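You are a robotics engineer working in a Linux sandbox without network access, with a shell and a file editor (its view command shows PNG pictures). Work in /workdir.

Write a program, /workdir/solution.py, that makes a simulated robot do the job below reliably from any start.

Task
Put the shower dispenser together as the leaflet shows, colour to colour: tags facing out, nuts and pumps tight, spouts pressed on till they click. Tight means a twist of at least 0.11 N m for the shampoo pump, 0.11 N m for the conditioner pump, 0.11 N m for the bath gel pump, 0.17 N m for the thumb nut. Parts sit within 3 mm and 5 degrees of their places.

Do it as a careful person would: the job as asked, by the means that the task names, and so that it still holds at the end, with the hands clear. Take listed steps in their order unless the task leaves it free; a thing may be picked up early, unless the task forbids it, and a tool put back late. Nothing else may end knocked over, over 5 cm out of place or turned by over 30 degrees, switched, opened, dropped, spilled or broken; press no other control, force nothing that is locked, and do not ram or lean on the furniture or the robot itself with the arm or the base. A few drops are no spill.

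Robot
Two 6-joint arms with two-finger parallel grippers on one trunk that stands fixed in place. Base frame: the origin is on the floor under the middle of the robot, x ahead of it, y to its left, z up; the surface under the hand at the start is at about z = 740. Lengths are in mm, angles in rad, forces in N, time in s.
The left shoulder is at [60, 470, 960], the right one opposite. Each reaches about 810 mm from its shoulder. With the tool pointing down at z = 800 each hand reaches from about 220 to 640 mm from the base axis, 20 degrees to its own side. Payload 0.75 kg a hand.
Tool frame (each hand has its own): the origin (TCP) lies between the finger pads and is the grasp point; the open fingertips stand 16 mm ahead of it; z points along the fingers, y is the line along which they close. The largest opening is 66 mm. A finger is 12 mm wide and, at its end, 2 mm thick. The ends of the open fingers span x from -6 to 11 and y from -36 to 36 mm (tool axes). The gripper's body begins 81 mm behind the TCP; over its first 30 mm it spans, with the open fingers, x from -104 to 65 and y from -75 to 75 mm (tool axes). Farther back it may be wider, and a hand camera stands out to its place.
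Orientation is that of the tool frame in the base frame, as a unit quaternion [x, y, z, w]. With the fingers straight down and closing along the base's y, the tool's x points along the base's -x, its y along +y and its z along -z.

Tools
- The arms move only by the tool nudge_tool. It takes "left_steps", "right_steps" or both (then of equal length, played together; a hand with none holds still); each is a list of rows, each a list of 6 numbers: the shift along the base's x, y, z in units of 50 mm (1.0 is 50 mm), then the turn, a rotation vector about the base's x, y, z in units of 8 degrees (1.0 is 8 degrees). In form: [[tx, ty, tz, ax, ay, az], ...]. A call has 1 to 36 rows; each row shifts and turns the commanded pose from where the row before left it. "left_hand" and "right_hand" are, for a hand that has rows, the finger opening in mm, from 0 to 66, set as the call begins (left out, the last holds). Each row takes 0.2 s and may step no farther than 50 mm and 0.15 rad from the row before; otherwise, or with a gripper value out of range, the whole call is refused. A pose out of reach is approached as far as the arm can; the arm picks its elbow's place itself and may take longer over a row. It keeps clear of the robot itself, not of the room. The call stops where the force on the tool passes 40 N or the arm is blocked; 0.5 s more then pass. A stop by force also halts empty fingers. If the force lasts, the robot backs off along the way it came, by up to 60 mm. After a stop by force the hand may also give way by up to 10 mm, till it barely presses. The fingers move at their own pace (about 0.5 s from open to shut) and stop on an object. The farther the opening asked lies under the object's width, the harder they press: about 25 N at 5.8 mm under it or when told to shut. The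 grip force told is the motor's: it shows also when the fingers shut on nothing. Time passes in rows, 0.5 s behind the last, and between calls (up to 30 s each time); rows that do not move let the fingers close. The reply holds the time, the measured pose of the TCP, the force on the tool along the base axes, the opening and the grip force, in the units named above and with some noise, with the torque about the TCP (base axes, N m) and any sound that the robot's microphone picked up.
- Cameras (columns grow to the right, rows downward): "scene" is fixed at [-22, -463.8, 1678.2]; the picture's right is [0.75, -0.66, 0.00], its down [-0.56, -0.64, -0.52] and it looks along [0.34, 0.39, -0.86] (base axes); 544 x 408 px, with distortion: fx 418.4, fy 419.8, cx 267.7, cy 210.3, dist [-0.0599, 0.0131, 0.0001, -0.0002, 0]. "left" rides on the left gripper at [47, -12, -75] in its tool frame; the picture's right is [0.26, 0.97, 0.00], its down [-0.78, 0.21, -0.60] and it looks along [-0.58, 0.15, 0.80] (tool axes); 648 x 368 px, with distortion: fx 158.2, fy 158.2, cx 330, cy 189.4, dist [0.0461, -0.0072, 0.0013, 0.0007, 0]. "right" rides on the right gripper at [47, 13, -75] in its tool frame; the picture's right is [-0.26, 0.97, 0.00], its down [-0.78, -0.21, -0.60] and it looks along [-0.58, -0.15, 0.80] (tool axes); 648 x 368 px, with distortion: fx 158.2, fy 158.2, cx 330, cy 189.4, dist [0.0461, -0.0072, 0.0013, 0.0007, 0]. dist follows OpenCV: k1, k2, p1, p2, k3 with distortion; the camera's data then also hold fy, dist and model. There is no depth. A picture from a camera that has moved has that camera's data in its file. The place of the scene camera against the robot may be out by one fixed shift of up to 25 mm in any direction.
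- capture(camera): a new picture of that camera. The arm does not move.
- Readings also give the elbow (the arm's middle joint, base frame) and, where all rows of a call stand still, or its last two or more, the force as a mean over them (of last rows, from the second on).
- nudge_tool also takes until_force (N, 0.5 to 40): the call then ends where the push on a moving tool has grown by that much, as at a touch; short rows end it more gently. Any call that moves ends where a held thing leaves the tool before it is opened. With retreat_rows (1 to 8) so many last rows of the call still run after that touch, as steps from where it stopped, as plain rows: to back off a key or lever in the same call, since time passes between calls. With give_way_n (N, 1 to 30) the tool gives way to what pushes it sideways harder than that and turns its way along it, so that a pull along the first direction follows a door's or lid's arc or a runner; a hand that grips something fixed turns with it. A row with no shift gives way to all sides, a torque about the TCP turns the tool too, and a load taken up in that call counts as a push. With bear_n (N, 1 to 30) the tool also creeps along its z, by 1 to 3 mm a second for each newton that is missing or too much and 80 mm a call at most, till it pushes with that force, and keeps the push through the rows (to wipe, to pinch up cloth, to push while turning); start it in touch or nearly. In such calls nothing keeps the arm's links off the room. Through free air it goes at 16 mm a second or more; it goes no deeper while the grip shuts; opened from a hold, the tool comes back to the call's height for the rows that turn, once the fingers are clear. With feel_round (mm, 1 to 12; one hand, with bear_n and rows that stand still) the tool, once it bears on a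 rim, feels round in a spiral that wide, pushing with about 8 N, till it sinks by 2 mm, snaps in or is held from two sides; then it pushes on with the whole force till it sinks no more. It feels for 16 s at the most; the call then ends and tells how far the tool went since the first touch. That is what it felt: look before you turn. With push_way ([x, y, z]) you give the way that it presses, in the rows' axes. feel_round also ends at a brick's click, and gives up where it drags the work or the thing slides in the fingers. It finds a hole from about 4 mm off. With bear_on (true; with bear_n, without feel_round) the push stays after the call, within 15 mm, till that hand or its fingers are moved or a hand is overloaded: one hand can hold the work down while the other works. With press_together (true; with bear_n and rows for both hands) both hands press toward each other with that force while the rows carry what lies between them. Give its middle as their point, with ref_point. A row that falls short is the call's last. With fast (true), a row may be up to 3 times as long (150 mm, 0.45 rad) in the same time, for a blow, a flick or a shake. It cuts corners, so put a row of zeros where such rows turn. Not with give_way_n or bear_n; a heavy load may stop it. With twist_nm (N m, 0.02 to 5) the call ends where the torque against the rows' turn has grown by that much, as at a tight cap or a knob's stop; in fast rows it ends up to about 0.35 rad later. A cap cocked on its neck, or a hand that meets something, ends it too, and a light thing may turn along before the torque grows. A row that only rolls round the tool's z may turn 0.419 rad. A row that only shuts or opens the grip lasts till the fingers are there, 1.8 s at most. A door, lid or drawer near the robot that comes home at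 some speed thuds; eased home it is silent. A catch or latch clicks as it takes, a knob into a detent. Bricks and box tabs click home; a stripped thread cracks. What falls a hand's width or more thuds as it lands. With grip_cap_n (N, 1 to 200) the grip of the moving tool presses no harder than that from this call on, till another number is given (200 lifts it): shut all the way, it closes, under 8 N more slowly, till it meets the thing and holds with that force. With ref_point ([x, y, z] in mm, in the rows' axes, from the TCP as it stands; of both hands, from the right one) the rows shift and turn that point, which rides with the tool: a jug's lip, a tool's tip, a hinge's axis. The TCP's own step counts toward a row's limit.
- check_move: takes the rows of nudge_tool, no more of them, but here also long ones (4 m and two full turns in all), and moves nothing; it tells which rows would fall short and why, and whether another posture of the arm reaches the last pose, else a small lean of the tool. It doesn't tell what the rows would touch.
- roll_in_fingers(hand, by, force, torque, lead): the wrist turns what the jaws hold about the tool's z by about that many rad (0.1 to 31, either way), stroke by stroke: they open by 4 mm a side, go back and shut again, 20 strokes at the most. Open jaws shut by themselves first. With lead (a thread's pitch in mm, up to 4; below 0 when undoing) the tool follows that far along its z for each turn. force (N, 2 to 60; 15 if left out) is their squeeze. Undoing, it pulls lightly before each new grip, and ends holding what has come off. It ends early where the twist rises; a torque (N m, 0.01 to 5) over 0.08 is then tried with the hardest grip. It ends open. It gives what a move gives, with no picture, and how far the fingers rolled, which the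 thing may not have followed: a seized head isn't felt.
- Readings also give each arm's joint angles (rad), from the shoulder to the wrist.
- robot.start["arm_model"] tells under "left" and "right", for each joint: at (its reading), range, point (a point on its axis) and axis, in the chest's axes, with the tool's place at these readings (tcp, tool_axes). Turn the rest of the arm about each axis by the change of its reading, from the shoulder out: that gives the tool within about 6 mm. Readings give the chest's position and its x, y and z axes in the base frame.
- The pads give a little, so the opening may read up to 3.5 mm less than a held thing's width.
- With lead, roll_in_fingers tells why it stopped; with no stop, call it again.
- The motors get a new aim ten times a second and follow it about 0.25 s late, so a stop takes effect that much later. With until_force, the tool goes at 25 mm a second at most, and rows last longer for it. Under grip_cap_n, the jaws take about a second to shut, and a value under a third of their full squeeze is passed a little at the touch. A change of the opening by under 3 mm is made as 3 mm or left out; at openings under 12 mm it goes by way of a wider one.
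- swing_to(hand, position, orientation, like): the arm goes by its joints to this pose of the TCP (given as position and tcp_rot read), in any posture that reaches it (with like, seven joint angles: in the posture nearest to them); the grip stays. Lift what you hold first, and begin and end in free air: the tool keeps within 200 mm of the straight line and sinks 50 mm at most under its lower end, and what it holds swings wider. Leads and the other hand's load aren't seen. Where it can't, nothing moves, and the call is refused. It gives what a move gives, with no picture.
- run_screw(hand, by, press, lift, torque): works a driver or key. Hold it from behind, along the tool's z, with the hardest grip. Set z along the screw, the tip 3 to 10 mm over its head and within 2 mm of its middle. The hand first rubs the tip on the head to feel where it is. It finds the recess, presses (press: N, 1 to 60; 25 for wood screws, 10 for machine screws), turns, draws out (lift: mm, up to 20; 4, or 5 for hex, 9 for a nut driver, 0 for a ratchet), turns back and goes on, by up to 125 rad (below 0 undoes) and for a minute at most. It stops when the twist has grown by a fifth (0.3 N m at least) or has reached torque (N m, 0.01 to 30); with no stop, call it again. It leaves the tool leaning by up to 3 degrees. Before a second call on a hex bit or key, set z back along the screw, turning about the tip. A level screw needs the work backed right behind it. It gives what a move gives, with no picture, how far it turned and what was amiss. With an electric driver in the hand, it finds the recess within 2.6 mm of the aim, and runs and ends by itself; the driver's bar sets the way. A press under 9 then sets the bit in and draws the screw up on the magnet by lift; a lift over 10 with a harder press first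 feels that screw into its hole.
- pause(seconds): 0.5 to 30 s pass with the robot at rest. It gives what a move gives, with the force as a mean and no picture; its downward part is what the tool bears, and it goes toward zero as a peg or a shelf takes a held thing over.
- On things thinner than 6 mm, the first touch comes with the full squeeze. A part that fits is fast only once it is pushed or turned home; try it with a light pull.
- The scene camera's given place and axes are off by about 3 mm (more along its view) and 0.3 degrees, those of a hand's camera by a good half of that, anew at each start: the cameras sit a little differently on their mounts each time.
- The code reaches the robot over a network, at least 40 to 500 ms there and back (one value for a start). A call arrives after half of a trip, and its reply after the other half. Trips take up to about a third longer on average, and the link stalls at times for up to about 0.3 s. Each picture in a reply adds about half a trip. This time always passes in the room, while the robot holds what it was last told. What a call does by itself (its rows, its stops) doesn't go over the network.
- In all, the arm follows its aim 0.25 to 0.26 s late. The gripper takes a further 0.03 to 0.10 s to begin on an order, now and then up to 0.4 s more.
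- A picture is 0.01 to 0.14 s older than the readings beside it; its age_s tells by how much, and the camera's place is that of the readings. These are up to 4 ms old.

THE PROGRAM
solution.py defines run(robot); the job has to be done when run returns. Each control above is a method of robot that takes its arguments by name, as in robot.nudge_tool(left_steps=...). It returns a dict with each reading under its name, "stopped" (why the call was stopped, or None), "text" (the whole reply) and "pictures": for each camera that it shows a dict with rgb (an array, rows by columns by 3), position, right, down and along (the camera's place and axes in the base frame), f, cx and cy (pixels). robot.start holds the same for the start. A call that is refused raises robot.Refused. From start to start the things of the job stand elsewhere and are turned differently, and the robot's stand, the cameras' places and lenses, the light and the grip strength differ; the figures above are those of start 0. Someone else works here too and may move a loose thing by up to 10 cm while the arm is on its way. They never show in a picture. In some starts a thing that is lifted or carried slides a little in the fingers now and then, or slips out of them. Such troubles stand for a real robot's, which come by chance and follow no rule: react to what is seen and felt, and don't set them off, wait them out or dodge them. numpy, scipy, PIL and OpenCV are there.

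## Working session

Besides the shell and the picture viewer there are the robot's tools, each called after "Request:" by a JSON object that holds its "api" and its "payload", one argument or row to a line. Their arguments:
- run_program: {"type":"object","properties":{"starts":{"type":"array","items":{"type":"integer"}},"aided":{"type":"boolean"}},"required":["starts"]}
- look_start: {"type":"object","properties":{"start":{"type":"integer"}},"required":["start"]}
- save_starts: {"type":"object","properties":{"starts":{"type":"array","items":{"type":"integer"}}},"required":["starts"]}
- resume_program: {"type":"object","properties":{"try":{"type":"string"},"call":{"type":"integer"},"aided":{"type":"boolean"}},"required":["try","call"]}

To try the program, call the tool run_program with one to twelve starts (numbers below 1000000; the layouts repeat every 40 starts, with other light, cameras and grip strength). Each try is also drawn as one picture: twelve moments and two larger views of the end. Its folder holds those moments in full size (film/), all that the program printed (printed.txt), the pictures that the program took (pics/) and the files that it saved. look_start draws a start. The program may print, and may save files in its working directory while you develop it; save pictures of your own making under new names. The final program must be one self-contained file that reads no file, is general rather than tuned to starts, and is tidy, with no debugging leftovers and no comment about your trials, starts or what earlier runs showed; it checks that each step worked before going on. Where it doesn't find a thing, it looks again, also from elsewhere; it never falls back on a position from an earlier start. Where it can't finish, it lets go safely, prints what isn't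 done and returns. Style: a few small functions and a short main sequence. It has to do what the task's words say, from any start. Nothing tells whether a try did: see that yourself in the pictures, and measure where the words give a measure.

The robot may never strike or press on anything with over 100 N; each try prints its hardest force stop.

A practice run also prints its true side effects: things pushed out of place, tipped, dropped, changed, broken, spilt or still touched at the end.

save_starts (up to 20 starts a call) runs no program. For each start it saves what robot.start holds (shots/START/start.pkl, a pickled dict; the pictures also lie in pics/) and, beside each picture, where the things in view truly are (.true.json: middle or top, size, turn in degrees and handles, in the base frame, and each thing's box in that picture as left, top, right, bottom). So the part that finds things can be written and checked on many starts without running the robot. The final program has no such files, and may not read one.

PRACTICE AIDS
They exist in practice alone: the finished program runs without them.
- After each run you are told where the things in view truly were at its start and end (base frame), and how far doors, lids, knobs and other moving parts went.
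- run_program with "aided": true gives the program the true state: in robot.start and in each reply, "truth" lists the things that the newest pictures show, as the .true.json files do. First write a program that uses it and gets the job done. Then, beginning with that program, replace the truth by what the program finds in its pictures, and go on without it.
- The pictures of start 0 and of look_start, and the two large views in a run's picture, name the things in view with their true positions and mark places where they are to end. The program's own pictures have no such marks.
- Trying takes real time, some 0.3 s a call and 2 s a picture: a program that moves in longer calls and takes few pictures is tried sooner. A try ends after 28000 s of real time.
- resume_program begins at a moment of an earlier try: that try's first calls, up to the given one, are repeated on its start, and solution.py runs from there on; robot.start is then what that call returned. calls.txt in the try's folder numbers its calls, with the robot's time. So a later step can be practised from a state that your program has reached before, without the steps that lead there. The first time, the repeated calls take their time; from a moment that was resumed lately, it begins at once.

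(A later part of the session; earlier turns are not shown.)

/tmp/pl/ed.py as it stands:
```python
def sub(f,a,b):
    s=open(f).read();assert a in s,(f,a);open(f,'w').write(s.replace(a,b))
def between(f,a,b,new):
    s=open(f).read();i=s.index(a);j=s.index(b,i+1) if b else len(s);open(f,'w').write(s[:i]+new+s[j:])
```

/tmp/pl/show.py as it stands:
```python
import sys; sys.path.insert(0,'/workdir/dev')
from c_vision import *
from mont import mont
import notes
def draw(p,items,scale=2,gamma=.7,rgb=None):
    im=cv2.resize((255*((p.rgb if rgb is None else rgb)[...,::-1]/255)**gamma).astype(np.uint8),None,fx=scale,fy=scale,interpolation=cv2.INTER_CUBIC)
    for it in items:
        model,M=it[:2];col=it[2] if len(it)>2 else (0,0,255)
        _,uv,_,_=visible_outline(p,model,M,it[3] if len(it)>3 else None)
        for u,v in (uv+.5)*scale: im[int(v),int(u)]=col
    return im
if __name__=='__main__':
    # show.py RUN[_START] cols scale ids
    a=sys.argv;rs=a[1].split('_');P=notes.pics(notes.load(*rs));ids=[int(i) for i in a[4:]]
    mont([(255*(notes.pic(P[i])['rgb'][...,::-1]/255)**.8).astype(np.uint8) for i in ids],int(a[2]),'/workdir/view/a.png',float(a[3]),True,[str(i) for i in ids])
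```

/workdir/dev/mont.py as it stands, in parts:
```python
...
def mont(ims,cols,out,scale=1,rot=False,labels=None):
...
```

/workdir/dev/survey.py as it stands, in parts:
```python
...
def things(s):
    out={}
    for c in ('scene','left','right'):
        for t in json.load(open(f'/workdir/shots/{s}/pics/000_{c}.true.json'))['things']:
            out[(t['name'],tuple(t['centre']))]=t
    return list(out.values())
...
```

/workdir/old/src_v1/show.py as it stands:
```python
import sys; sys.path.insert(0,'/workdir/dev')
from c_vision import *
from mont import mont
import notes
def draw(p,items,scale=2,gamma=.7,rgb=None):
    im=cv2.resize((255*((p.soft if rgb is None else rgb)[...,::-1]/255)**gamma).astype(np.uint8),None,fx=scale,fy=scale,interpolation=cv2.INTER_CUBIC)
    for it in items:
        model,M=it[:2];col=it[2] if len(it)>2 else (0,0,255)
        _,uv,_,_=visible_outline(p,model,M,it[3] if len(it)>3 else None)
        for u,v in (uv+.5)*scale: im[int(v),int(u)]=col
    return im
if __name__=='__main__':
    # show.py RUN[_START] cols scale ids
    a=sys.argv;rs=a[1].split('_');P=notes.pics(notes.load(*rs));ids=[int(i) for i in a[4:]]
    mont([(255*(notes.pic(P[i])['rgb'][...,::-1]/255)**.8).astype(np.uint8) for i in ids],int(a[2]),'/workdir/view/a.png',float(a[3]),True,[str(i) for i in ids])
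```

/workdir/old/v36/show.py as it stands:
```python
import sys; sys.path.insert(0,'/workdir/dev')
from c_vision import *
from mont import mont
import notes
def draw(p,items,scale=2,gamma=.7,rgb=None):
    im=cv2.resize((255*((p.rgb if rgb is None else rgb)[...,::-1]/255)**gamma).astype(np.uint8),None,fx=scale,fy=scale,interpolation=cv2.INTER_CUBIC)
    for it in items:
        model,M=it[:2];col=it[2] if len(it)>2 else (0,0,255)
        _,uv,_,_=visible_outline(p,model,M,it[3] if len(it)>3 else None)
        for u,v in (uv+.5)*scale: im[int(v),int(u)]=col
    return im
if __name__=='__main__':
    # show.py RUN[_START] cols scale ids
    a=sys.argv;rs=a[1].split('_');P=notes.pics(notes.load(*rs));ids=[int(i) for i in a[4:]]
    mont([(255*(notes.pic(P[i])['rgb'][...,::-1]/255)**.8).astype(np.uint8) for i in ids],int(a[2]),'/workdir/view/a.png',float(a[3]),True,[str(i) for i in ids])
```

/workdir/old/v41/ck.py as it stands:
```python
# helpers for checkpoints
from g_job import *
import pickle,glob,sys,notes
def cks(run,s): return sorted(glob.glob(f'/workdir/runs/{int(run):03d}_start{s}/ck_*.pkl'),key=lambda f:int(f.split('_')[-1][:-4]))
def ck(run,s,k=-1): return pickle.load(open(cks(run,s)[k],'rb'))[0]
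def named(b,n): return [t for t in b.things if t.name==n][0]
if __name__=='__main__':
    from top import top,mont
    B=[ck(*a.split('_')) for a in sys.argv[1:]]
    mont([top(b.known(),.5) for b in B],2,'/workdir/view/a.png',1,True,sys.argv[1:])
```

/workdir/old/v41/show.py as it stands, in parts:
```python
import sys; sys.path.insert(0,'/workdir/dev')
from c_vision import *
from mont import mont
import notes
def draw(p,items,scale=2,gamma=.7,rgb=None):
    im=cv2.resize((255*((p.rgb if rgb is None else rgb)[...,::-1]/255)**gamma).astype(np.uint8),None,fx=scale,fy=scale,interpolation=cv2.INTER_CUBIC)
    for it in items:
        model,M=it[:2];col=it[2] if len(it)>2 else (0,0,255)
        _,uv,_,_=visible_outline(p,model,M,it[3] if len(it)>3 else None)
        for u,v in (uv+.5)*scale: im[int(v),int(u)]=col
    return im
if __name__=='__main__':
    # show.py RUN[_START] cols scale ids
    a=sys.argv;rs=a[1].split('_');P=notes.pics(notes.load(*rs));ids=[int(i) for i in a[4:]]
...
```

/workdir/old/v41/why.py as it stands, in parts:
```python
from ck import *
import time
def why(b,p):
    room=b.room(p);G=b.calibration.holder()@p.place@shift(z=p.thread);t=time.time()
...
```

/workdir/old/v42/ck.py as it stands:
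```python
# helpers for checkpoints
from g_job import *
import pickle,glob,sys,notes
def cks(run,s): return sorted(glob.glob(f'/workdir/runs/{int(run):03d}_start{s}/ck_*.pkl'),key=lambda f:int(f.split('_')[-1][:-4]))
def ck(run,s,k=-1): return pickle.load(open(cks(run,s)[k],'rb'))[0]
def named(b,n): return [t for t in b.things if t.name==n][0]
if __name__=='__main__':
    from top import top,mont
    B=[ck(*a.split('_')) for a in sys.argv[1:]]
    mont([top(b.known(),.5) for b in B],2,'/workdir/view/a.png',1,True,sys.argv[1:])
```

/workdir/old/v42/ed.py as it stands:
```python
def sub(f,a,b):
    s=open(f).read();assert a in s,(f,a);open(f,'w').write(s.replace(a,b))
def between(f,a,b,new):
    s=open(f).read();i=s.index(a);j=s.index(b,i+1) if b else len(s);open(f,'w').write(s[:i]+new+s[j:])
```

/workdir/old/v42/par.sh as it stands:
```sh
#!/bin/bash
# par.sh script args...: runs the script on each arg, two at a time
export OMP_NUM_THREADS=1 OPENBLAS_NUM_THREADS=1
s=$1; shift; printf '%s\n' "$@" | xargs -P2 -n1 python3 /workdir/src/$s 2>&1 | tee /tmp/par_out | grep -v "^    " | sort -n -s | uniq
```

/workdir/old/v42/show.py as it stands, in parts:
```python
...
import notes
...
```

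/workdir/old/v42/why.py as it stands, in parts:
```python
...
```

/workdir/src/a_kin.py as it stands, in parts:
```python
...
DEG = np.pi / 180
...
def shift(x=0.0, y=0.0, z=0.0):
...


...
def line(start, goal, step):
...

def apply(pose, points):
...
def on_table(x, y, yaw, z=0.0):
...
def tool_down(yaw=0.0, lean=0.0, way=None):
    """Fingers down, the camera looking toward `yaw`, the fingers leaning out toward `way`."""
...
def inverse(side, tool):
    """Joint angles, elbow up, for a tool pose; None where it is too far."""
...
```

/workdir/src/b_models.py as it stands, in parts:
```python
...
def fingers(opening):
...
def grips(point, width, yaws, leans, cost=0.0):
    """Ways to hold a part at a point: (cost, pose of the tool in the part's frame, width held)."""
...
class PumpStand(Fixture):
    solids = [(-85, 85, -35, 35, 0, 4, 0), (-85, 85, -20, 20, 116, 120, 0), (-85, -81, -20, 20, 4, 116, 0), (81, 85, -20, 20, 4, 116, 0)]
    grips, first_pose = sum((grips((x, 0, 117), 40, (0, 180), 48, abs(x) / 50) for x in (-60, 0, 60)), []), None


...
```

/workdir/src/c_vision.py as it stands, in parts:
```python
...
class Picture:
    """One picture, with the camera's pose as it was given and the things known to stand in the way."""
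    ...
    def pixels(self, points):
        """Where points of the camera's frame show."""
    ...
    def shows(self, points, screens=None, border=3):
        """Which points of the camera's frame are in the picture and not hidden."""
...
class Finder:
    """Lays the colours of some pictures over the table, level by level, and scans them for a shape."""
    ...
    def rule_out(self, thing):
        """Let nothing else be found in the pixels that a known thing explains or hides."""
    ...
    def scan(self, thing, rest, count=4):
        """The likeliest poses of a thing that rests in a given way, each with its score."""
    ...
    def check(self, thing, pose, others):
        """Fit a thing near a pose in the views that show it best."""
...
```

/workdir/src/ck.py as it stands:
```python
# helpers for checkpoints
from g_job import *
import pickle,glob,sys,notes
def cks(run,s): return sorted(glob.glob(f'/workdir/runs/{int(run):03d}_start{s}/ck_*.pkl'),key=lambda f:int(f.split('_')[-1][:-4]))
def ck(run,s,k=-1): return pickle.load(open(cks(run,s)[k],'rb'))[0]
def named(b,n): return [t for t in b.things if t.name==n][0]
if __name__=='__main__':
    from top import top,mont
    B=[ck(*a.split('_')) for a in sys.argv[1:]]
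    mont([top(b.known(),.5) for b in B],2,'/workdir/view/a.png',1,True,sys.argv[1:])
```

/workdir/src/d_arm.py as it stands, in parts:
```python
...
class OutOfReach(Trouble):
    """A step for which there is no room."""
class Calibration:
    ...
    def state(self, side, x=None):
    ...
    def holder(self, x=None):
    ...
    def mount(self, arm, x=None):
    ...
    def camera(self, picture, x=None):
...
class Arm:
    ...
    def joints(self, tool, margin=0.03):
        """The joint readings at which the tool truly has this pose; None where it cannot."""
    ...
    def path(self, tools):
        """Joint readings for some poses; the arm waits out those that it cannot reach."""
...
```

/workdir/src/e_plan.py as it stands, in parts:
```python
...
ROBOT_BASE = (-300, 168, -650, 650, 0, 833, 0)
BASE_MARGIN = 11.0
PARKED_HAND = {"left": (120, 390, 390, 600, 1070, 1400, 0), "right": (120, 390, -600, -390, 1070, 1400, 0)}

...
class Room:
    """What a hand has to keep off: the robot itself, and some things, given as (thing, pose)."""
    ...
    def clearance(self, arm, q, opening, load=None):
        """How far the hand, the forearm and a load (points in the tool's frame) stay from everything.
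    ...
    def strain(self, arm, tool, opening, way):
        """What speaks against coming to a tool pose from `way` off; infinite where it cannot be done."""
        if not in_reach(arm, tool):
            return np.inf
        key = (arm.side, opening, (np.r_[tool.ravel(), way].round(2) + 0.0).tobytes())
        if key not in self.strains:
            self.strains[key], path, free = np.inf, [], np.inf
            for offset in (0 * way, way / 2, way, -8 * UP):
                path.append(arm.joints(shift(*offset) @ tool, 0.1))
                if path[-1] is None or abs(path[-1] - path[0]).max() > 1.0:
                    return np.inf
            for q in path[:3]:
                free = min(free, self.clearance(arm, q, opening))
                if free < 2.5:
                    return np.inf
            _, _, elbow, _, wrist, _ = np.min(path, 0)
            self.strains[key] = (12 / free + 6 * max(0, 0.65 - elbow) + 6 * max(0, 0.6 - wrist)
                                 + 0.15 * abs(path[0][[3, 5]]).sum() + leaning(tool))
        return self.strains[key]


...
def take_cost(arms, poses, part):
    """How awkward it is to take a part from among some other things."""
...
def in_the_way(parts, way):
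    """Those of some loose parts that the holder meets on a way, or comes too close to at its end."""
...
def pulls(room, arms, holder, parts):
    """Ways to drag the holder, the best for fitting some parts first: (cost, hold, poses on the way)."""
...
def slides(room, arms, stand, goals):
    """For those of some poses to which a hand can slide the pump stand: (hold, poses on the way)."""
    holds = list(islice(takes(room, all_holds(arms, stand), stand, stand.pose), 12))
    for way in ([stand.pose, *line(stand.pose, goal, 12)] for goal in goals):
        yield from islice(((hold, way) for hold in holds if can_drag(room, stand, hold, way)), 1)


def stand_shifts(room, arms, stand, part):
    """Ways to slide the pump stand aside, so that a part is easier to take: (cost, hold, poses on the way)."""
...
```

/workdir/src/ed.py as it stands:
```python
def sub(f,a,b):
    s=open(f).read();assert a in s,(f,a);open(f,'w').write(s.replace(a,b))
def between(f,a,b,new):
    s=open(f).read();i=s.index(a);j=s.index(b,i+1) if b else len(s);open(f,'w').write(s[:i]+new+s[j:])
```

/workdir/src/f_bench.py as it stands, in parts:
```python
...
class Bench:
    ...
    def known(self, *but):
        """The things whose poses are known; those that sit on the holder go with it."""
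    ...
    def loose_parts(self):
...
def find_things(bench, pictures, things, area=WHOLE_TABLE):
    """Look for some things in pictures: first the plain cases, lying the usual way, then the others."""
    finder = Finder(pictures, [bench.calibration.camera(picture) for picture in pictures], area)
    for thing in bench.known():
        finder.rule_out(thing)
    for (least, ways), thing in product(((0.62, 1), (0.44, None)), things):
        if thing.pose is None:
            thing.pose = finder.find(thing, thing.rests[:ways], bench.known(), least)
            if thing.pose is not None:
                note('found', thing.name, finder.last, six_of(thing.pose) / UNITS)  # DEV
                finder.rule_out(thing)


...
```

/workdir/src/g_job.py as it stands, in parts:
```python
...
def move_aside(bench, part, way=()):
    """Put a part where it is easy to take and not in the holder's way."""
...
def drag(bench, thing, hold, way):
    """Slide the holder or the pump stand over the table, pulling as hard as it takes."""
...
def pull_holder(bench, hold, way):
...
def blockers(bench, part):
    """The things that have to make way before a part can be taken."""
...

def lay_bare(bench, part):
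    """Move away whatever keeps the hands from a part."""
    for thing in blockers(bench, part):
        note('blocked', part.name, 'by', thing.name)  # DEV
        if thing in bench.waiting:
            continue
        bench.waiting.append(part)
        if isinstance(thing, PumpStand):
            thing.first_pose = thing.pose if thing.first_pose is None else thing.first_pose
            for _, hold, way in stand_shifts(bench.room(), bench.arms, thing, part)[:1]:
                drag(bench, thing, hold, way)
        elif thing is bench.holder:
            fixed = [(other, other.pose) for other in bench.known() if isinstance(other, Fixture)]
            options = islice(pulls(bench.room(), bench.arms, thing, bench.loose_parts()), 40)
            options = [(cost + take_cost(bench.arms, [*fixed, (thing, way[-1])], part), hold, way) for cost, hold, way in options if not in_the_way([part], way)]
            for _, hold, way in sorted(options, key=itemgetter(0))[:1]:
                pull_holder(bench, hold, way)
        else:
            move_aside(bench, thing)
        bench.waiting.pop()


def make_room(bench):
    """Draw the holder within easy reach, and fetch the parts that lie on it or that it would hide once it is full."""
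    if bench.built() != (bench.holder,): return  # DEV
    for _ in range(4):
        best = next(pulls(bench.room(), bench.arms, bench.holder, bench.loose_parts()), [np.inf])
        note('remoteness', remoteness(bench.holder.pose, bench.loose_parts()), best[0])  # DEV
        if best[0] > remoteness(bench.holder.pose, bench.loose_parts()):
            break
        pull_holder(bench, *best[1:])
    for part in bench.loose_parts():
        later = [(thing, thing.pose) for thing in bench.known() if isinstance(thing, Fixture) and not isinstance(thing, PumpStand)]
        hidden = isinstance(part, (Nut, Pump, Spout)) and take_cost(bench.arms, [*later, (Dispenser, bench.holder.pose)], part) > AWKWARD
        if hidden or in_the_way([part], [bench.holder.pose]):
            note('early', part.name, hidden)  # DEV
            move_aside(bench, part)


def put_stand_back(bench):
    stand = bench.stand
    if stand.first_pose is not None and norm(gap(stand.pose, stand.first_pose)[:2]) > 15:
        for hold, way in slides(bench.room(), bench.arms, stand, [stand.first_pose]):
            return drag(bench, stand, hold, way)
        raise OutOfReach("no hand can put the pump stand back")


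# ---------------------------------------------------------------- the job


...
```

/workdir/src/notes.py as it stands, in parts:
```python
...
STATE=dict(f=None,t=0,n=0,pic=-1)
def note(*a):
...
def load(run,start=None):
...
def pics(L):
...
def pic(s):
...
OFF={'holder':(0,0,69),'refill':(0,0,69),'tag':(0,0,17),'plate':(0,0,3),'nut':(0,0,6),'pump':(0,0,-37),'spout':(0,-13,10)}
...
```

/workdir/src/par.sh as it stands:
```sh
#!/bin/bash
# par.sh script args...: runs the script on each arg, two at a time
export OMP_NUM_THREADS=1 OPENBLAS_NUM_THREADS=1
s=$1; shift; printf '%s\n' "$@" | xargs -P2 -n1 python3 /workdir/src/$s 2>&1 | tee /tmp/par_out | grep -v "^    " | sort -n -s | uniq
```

```bash
cd /workdir/src; export OMP_NUM_THREADS=1; ls /tmp/fail_*; cat > /tmp/w2.py <<'E'
import sys;sys.path.insert(0,'/workdir/src')
from why import *
b=pickle.load(open(f'/tmp/fail_25_bSp.pkl','rb'))[0];p=named(b,'bath gel spout');a=b.arms[1]
print(take_cost(b.arms,[],p),[(t.name,round(float(take_cost(b.arms,[(t,t.pose)],p)),1)) for t in b.known(p) if isinstance(t,(Fixture,Holder))])
room=Room([])
for lean in (32,40,48,56):
  for z in (11,13,15,17):
    tool=p.pose@shift(z=z)@tool_down(50*DEG,lean*DEG)@inv(PADS);q=a.joints(tool,0.1);q2=a.joints(shift(z=45)@tool,.1)
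    print(lean,z,q,q2 is not None,q is not None and round(room.clearance(a,q,40),1))
print(a.calibration.state('right')[:2]/DEG)
E
python3 /tmp/w2.py; grep -E "blocked|chose|early" /tmp/dry10.txt | cut -c1-100 | tail -12
```

```text
/tmp/fail_10_cPu.pkl
/tmp/fail_25_bSp.pkl
/tmp/fail_25_room.pkl
99.0 [('holder', 99.0), ('leaflet', 99.0), ('roll', 99.0), ('pump stand', 99.0), ('plate rest', 99.0), ('tag stand', 99.0)]
32 11 None False False
32 13 None False False
32 15 None False False
32 17 None False False
40 11 None True False
40 13 None True False
40 15 None True False
40 17 None True False
48 11 None True False
48 13 None True False
48 15 None True False
48 17 [ 0.61  1.1   0.97  0.11  0.27 -0.12] True 21.3
56 11 None False False
56 13 None False False
56 15 None False False
56 17 None False False
[[ 0.19  0.37 -0.67  0.01 -1.53 -1.08]
 [ 0.    0.   -0.03 -0.13 -0.1   0.  ]]
[0 t0 p-1] chose lock plate left 2.37 44 [387.99  18.26 861.5 ] 16.00 0
[0 t0 p-1] chose thumb nut right 11.36 24 [260.   70.  746.5] 24.00 0
[0 t0 p-1] chose thumb nut left 2.05 24 [381.29 146.09 873.5 ] 0.00 0
[0 t0 p-1] chose thumb nut right 2.12 24 [ 394.69 -109.56  873.5 ] 0.00 0
[0 t0 p-1] blocked conditioner pump by bath gel spout
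[0 t0 p-1] blocked bath gel spout by conditioner pump
[0 t0 p-1] chose bath gel pump right 3.19 33 [391.92 -56.64 878.  ] 48.00 0
[0 t0 p-1] chose shampoo pump left 5.85 33 [384.07  93.16 878.  ] 64.00 0
[0 t0 p-1] chose shampoo spout right 8.01 24 [269.25  44.25 746.5 ] 16.00 0
[0 t0 p-1] chose shampoo spout left 1.54 24 [384.07  93.16 898.  ] 0.00 0
[0 t0 p-1] chose conditioner spout left 2.84 24 [387.99  18.26 898.  ] 0.00 0
[0 t0 p-1] chose bath gel spout right 5.41 24 [391.92 -56.64 898.  ] 40.00 0
```

```bash
cd /workdir/src; cat > e.py <<'E'
from ed import *
sub('e_plan.py','''            for offset in (0 * way, way / 2, way, -8 * UP):
                path.append(arm.joints(shift(*offset) @ tool, 0.1))''','''            for offset in (0 * way, way / 2, way, -3 * UP):
                path.append(arm.joints(shift(*offset) @ tool, MARGIN))''')
sub('e_plan.py','''            self.strains[key] = (12 / free + 6 * max(0, 0.65 - elbow) + 6 * max(0, 0.6 - wrist)
''','''            self.strains[key] = (12 / free + 6 * max(0, 0.65 - elbow) + 6 * max(0, 0.6 - wrist) + 40 * max(0, path[0][1] - 1.1)
''')
sub('e_plan.py','BASE_MARGIN = 11.0\n','BASE_MARGIN, MARGIN = 11.0, np.array([0.1, 0.035, 0.1, 0.1, 0.08, 0.1])\n')
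between('g_job.py','def lay_bare','def make_room','''def clear_away(bench, thing, part):
    """Move a thing that keeps the hands from a part."""
    if thing is bench.stand:
        thing.first_pose = thing.pose if thing.first_pose is None else thing.first_pose
        for _, hold, way in stand_shifts(bench.room(), bench.arms, thing, part)[:1]:
            drag(bench, thing, hold, way)
    elif thing is bench.holder:
        fixed = [(other, other.pose) for other in bench.known() if isinstance(other, Fixture)]
        options = islice(pulls(bench.room(), bench.arms, thing, bench.loose_parts()), 40)
        options = [(cost + take_cost(bench.arms, [*fixed, (thing, way[-1])], part), hold, way) for cost, hold, way in options if not in_the_way([part], way)]
        for _, hold, way in sorted(options, key=itemgetter(0))[:1]:
            pull_holder(bench, hold, way)
    else:
        move_aside(bench, thing)


def lay_bare(bench, part):
    """Move away whatever keeps the hands from a part, as far as that can be done."""
    bench.waiting.append(part)
    for thing in blockers(bench, part):
        note('blocked', part.name, 'by', thing.name)  # DEV
        if thing not in bench.waiting:
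            with suppress(OutOfReach):
                clear_away(bench, thing, part)
    bench.waiting.pop()


''')
sub('g_job.py','''            note('early', part.name, hidden)  # DEV
            move_aside(bench, part)''','''            note('early', part.name, hidden)  # DEV
            with suppress(OutOfReach):
                move_aside(bench, part)''')
between('g_job.py','def put_stand_back','# ---------------------------------------------------------------- the job','''def put_stand_back(bench):
    stand, first = bench.stand, bench.stand.first_pose
    if first is not None and norm(gap(stand.pose, first)[:2]) > 38:
        near = [pose for pose in line(stand.pose, first, 8) if norm(gap(pose, first)[:2]) < 36]
        for hold, way in slides(bench.room(), bench.arms, stand, near[::-1]):
            return drag(bench, stand, hold, way)
        raise OutOfReach("no hand can put the pump stand back")


''')
E
python3 e.py; rm /tmp/fail_*; timeout 570 ./par.sh dry.py 10 25 65 105 31 71 38 78 11 51 13
```

```text
10  | tNuR9> cPuL11 sPuL6 sSpR8 bSpR6/32  ; 4 28
11  HOLD(414,48,-89) sPuRt19> tNuL16> | tNuR7/48 sPuR7 cPuL7  ; 26 18
13  sSpL3> HOLD(389,107,-179) | PUMP(490,-226,92) tNuR9> bPuR15 cSpR5/40 bSpR7>  ; 10 37
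25  cPuR4> tNuL3> HOLD(433,-25,-54) HOLD(393,16,-59) | sReL6/56 tNuL5/40 tNuR5/32 PUMP(526,-287,90) sSpR5/32 cSpR5> bSpR12/40 PUMP(591,-250,90)  ; 29 37
31  HOLD(420,57,15) | bTaL4/40 sReL8> tNuR7/48 [tNu30:2.4] PUMP(599,-301,120) cPuR13> bSpL10/48  ; 6 34
38  sPuR1> tNuR3> HOLD(380,11,-102) sSpR5> | cTaL6/48 tNuR5/40 sSpR5/32 bSpR20  ; 47 22
51  HOLD(414,48,-89) sPuRt19> tNuL16> | tNuR7/48 sPuR6 cPuL7  ; 25 18
65  cPuR4> tNuL3> HOLD(433,-25,-54) HOLD(393,16,-59) | sReL4/56 tNuL6/32 PUMP(526,-287,90) sSpR5/32 cSpR5> bSpR11/40 PUMP(591,-250,90)  ; 30 36
71  HOLD(420,57,15) | bTaL4/40 sReL8> tNuR7/48 [tNu30:2.4] !!no hand can move the conditioner pump cSpR6 bSpL10/48  ; 5 25
78  sPuR1> tNuR3> HOLD(380,11,-102) sSpR6> | cTaL6/48 tNuR5/40 sSpR5/32 bSpR20  ; 47 20
105  cPuR4> tNuL3> HOLD(433,-25,-54) HOLD(393,16,-59) | sReL5/56 tNuL7/40 tNuR5/32 PUMP(526,-287,90) sSpR5/32 cSpR4> bSpR12/40 PUMP(591,-250,90)  ; 29 33
```

```bash
cd /workdir/src; cat > e.py <<'E'
from ed import *
sub('b_models.py','''    grips, first_pose = sum((grips((x, 0, 117), 40, (0, 180), 48, abs(x) / 50) for x in (-60, 0, 60)), []), None
''','''    grips = (sum((grips((x, 0, 117), 40, (0, 180), 48, abs(x) / 50) for x in (-60, 0, 60)), [])
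             + sum((grips((x, y, 35), 4, (90, 270), 56, 3) for x in (-83, 83) for y in (-8, 8)), []))
    first_pose = None
''')
sub('e_plan.py','stand, stand.pose), 12))','stand, stand.pose), 30))')
E
python3 e.py; timeout 570 ./par.sh dry.py 71 38 11 13 > /tmp/o1 & 
export OMP_NUM_THREADS=1; cat > stock.py <<'E'
# stock.py RUN_START...: find_things anew on the logged survey pictures, against the truth
from data import *
from ck import *
import survey,time
def pictures(run,s,b):
    out=[]
    for r in notes.pics(notes.load(run,s)):
        if r['cam']=='scene' or r['n']>int(cks(run,s)[0].split('_')[-1][:-4]): continue
        p=Picture(notes.pic(r));a=[a for a in b.arms if a.side==r['cam']][0];p.arm=a;p.q=inverse(a.side,p.given@inv(a.mount));p.opening=r['r'][a.side+'_gripper_width']
        p.screens=[(fingers(round(p.opening)),inv(b.calibration.mount(a)))];out.append(p)
    return out
if __name__=='__main__':
  for a in sys.argv[1:]:
    run,s=map(int,a.split('_'));b=ck(run,s,0);P=pictures(run,s,b);notes.STATE['f']=open(f'/tmp/stock{s}.txt','w');T=survey.things(s%40);t0=time.time()
    h=[t for t in T if 'holder' in t['name']][0];C=on_table(*h['centre'][:2],h['yaw']*DEG)@inv(b.calibration.holder())
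    loose=[t for t in b.things if t.seat is None and t is not b.plate_rest];b.plate_rest.pose=None
    for t in loose: t.pose=None
    find_things(b,[p for p in P if p.opening<20],loose);o=[]
    for t in loose:
        c=[x for x in T if x['name']==t.name];k=t.name.split()[-1]
        if t.pose is None: o.append(t.name+'?')
        elif c and k in notes.OFF:
            e=min(norm(apply(C@t.pose,notes.OFF[k])[:2]-x['centre'][:2]) for x in c)
            if e>14: o.append(f'{t.name} {e:.0f}')
    print(a,o,round(time.time()-t0),flush=True)
E
wait; cat /tmp/o1; ./par.sh stock.py $(ls ../runs | grep -E "^0(39|4[012])_" | sed 's/start//;s/^0//') | grep -v "\[\]"
```

```text
11  HOLD(414,48,-89) sPuRt19> tNuL16> | tNuR7/48 sPuR7 cPuL7  ; 27 19
13  sSpL3> HOLD(389,107,-179) | PUMP(490,-226,92) tNuR9> bPuR15 cSpR5/40 bSpR7>  ; 11 40
38  sPuR1> tNuR3> HOLD(380,11,-102) sSpR5> | cTaL6/48 tNuR5/40 sSpR5/32 bSpR20  ; 45 22
71  HOLD(420,57,15) | bTaL4/40 sReL8> tNuR7/48 [tNu30:2.4] PUMP(554,-284,102) cPuR12> cSpR6 bSpL10/48 PUMP(621,-284,102)  ; 5 39
Traceback (most recent call last):
  File "/workdir/src/stock.py", line 18, in <module>
  File "/workdir/src/f_bench.py", line 208, in find_things
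  File "/workdir/src/c_vision.py", line 297, in find
AttributeError: 'Leaflet' object has no attribute 'not_at'
Traceback (most recent call last):
  File "/workdir/src/stock.py", line 18, in <module>
  File "/workdir/src/f_bench.py", line 208, in find_things
  File "/workdir/src/c_vision.py", line 297, in find
AttributeError: 'Leaflet' object has no attribute 'not_at'
Traceback (most recent call last):
  File "/workdir/src/stock.py", line 18, in <module>
  File "/workdir/src/f_bench.py", line 208, in find_things
  File "/workdir/src/c_vision.py", line 297, in find
AttributeError: 'Leaflet' object has no attribute 'not_at'
Traceback (most recent call last):
  File "/workdir/src/stock.py", line 18, in <module>
  File "/workdir/src/f_bench.py", line 208, in find_things
  File "/workdir/src/c_vision.py", line 297, in find
AttributeError: 'Leaflet' object has no attribute 'not_at'
Traceback (most recent call last):
  File "/workdir/src/stock.py", line 18, in <module>
  File "/workdir/src/f_bench.py", line 208, in find_things
  File "/workdir/src/c_vision.py", line 297, in find
AttributeError: 'Leaflet' object has no attribute 'not_at'
Traceback (most recent call last):
  File "/workdir/src/stock.py", line 18, in <module>
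  File "/workdir/src/f_bench.py", line 208, in find_things
  File "/workdir/src/c_vision.py", line 297, in find
AttributeError: 'Leaflet' object has no attribute 'not_at'
Traceback (most recent call last):
  File "/workdir/src/stock.py", line 18, in <module>
  File "/workdir/src/f_bench.py", line 208, in find_things
  File "/workdir/src/c_vision.py", line 297, in find
AttributeError: 'Leaflet' object has no attribute 'not_at'
Traceback (most recent call last):
  File "/workdir/src/stock.py", line 18, in <module>
  File "/workdir/src/f_bench.py", line 208, in find_things
  File "/workdir/src/c_vision.py", line 297, in find
AttributeError: 'Leaflet' object has no attribute 'not_at'
Traceback (most recent call last):
  File "/workdir/src/stock.py", line 14, in <module>
  File "/workdir/src/ck.py", line 5, in ck
IndexError: list index out of range
Traceback (most recent call last):
  File "/workdir/src/stock.py", line 18, in <module>
  File "/workdir/src/f_bench.py", line 208, in find_things
  File "/workdir/src/c_vision.py", line 297, in find
AttributeError: 'Leaflet' object has no attribute 'not_at'
Traceback (most recent call last):
  File "/workdir/src/stock.py", line 18, in <module>
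  File "/workdir/src/f_bench.py", line 208, in find_things
  File "/workdir/src/c_vision.py", line 297, in find
AttributeError: 'Leaflet' object has no attribute 'not_at'
Traceback (most recent call last):
  File "/workdir/src/stock.py", line 18, in <module>
  File "/workdir/src/f_bench.py", line 208, in find_things
  File "/workdir/src/c_vision.py", line 297, in find
AttributeError: 'Leaflet' object has no attribute 'not_at'
Traceback (most recent call last):
  File "/workdir/src/stock.py", line 18, in <module>
  File "/workdir/src/f_bench.py", line 208, in find_things
  File "/workdir/src/c_vision.py", line 297, in find
AttributeError: 'Leaflet' object has no attribute 'not_at'
Traceback (most recent call last):
  File "/workdir/src/stock.py", line 18, in <module>
  File "/workdir/src/f_bench.py", line 208, in find_things
  File "/workdir/src/c_vision.py", line 297, in find
AttributeError: 'Leaflet' object has no attribute 'not_at'
Traceback (most recent call last):
  File "/workdir/src/stock.py", line 18, in <module>
  File "/workdir/src/f_bench.py", line 208, in find_things
  File "/workdir/src/c_vision.py", line 297, in find
AttributeError: 'Leaflet' object has no attribute 'not_at'
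Traceback (most recent call last):
  File "/workdir/src/stock.py", line 18, in <module>
  File "/workdir/src/f_bench.py", line 208, in find_things
  File "/workdir/src/c_vision.py", line 297, in find
AttributeError: 'Leaflet' object has no attribute 'not_at'
Traceback (most recent call last):
  File "/workdir/src/stock.py", line 18, in <module>
  File "/workdir/src/f_bench.py", line 208, in find_things
  File "/workdir/src/c_vision.py", line 297, in find
AttributeError: 'Leaflet' object has no attribute 'not_at'
Traceback (most recent call last):
  File "/workdir/src/stock.py", line 18, in <module>
  File "/workdir/src/f_bench.py", line 208, in find_things
  File "/workdir/src/c_vision.py", line 297, in find
AttributeError: 'Leaflet' object has no attribute 'not_at'
Traceback (most recent call last):
  File "/workdir/src/stock.py", line 18, in <module>
  File "/workdir/src/f_bench.py", line 208, in find_things
  File "/workdir/src/c_vision.py", line 297, in find
AttributeError: 'Leaflet' object has no attribute 'not_at'
Traceback (most recent call last):
  File "/workdir/src/stock.py", line 18, in <module>
  File "/workdir/src/f_bench.py", line 208, in find_things
  File "/workdir/src/c_vision.py", line 297, in find
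AttributeError: 'Leaflet' object has no attribute 'not_at'
Traceback (most recent call last):
  File "/workdir/src/stock.py", line 18, in <module>
  File "/workdir/src/f_bench.py", line 208, in find_things
  File "/workdir/src/c_vision.py", line 297, in find
AttributeError: 'Leaflet' object has no attribute 'not_at'
Traceback (most recent call last):
  File "/workdir/src/stock.py", line 18, in <module>
  File "/workdir/src/f_bench.py", line 208, in find_things
  File "/workdir/src/c_vision.py", line 297, in find
AttributeError: 'Leaflet' object has no attribute 'not_at'
Traceback (most recent call last):
  File "/workdir/src/stock.py", line 18, in <module>
  File "/workdir/src/f_bench.py", line 208, in find_things
  File "/workdir/src/c_vision.py", line 297, in find
AttributeError: 'Leaflet' object has no attribute 'not_at'
Traceback (most recent call last):
  File "/workdir/src/stock.py", line 18, in <module>
  File "/workdir/src/f_bench.py", line 208, in find_things
  File "/workdir/src/c_vision.py", line 297, in find
AttributeError: 'Leaflet' object has no attribute 'not_at'
Traceback (most recent call last):
  File "/workdir/src/stock.py", line 18, in <module>
  File "/workdir/src/f_bench.py", line 208, in find_things
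  File "/workdir/src/c_vision.py", line 297, in find
AttributeError: 'Leaflet' object has no attribute 'not_at'
Traceback (most recent call last):
  File "/workdir/src/stock.py", line 18, in <module>
  File "/workdir/src/f_bench.py", line 208, in find_things
  File "/workdir/src/c_vision.py", line 297, in find
AttributeError: 'Leaflet' object has no attribute 'not_at'
Traceback (most recent call last):
  File "/workdir/src/stock.py", line 18, in <module>
  File "/workdir/src/f_bench.py", line 208, in find_things
  File "/workdir/src/c_vision.py", line 297, in find
AttributeError: 'Leaflet' object has no attribute 'not_at'
Traceback (most recent call last):
  File "/workdir/src/stock.py", line 18, in <module>
  File "/workdir/src/f_bench.py", line 208, in find_things
  File "/workdir/src/c_vision.py", line 297, in find
AttributeError: 'Leaflet' object has no attribute 'not_at'
42_6 ['lock plate 76', 'tag stand?', 'shampoo refill?', 'conditioner refill 74', 'bath gel refill 73', 'shampoo pump 75', 'conditioner pump 76', 'bath gel pump 75', 'shampoo spout 75', 'conditioner spout 78', 'bath gel spout 73', 'shampoo tag 75', 'conditioner tag 73', 'bath gel tag 52', 'thumb nut 72', 'thumb nut 76'] 17
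```

```bash
cd /workdir/src; sed -i 's/for t in loose: t.pose=None/for t in loose: t.pose=None;t.not_at=[]/' stock.py; sed -i 's/| grep -v "^    " | sort -n -s | uniq/| grep -v "^    " | awk "!s[\\$0]++" | sort -n -s/' par.sh; ls ../runs | grep -E "^0(39|4[012])_" | sed 's/start//;s/^0//' | grep -v -E "40_59|42_6$" > /tmp/stocklist; ./par.sh stock.py $(cat /tmp/stocklist) | grep -v "\[\]"; wc -l /tmp/stocklist
```

```text
39_12 ['shampoo refill?'] 9
39_90 ['leaflet?', 'bath gel spout?'] 10
40_61 ['leaflet?'] 11
41_55 ['thumb nut 238'] 7
41_80 ['thumb nut 246'] 11
32 /tmp/stocklist
```

```bash
cd /workdir/src; export OMP_NUM_THREADS=1; cat > /tmp/w3.py <<'E'
import sys;sys.path.insert(0,'/workdir/src')
from stock import *
from show import mont
ims=[];labs=[]
for run,s,name in((39,12,'shampoo refill'),(39,90,'bath gel spout'),(41,55,'thumb nut'),(41,80,'thumb nut'),(40,61,'leaflet')):
    b=ck(run,s,0);P=[p for p in pictures(run,s,b) if p.opening<20];T=survey.things(s%40);notes.STATE['f']=open('/tmp/x','w')
    h=[t for t in T if 'holder' in t['name']][0];C=on_table(*h['centre'][:2],h['yaw']*DEG)@inv(b.calibration.holder())
    F=Finder(P,[b.calibration.camera(p) for p in P]);t=named(b,name);oth=[x for x in b.known() if x.name!=name]
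    for x in oth: F.rule_out(x)
    tr=[apply(inv(C),x['centre']) for x in T if x['name']==name];print(run,s,name,np.round(tr),[l.strip()[-80:] for l in open(f'/tmp/stock{s}.txt') if name in l])
    for sc,pose in F.scan(t,t.rests[0]): f=F.check(t,pose,oth);print('    ',round(float(sc),2),pose[:2,3],round(f.share,2),f.shown)
    for c in tr+[x.pose[:3,3] for x in b.things if x.name==name=='thumb nut' and x.pose is not None and min(norm(x.pose[:2,3]-u[:2]) for u in tr)>20]:
        V=[(norm(q:=apply(inv(cam),c[None])),p,p.pixels(q)[0]) for p,cam in zip(P,F.cameras) if p.shows(apply(inv(cam),c[None]))[0]]
        for _,p,uv in sorted(V,key=itemgetter(0))[:3]:
            r=20 if 'nut' in name or 'spout' in name else 90
            ims.append(cv2.resize(cv2.getRectSubPix(p.rgb[...,::-1].copy(),(2*r,2*r),tuple(uv)),(160,160),interpolation=cv2.INTER_CUBIC));labs.append(f'{s}')
mont(ims,9,'/workdir/view/a.png',1,True,labs)
E
python3 /tmp/w3.py
```

```text
39 12 shampoo refill [[542. 313. 809.]] []
     0.49 [538. 313.] 0.39 505
     0.33 [541. 331.] 0.3 552
     0.32 [535. 292.] 0.31 458
     0.24 [556. 319.] 0.2 508
39 90 bath gel spout [[565. -42. 750.]] []
     0.65 [577. -35.] 0.41 230
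     0.24 [562. -47.] 0.15 252
     0.13 [583. -17.] 0.15 169
     0.11 [580. -53.] 0.15 207
41 55 thumb nut [[493.   3. 746.]] [' t0 p-1] found thumb nut [0.41 1.  ] [493.62   3.54 741.1   -0.02  -0.02   0.  ]', '1] found thumb nut [0.38 0.95] [ 566.89 -223.35  740.17   -0.05   -0.04    0.  ]']
     0.41 [493.   4.] 1.0 115
     0.38 [ 568. -224.] 0.95 173
     0.23 [664. 283.] 0.33 36
     0.19 [184. 304.] 0.26 130
41 80 thumb nut [[ 318. -298.  746.]] ['1] found thumb nut [0.4  0.87] [ 320.57 -298.09  741.71   -0.03   -0.      0.  ]', '1] found thumb nut [0.43 0.66] [ 563.47 -300.31  741.03   -0.06    0.     14.32]']
     0.43 [ 565. -299.] 0.66 158
     0.4 [ 322. -299.] 0.87 154
     0.25 [181. 334.] 0.17 121
     0.25 [181. 292.] 0.12 128
40 61 leaflet [] []
     0.63 [652. -83.] 0.26 642
     0.58 [718. -95.] 0.12 583
     0.57 [ 802. -263.] 0.06 466
     0.56 [616. -77.] 0.19 659
```

View /workdir/view/a.png

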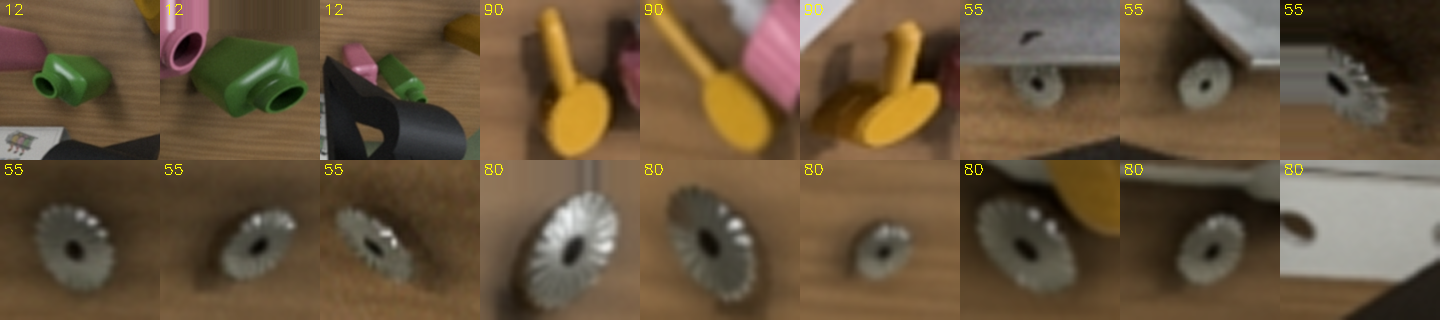

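```bash
cd /workdir/src; cat > e.py <<'E'
from ed import *
sub('f_bench.py','''    for (least, ways), thing in product(((0.62, 1), (0.44, None)), things):''','''    for (least, ways), thing in product([(0.62, 1), (0.44, None)] + [(0.25, None)] * (len(pictures) > 2), things):''')
E
python3 e.py; ./par.sh stock.py 39_12 39_90 40_61; grep leaflet /tmp/stock61.txt /tmp/stock90.txt; cat cfg.json
```

```text
39_12 [] 11
39_90 ['leaflet?'] 12
40_61 [] 12
/tmp/stock61.txt:[0 t0 p-1] found leaflet [0.63 0.26] [649.83 -95.75 739.25  -0.59  -0.03 -96.85]
{}
```

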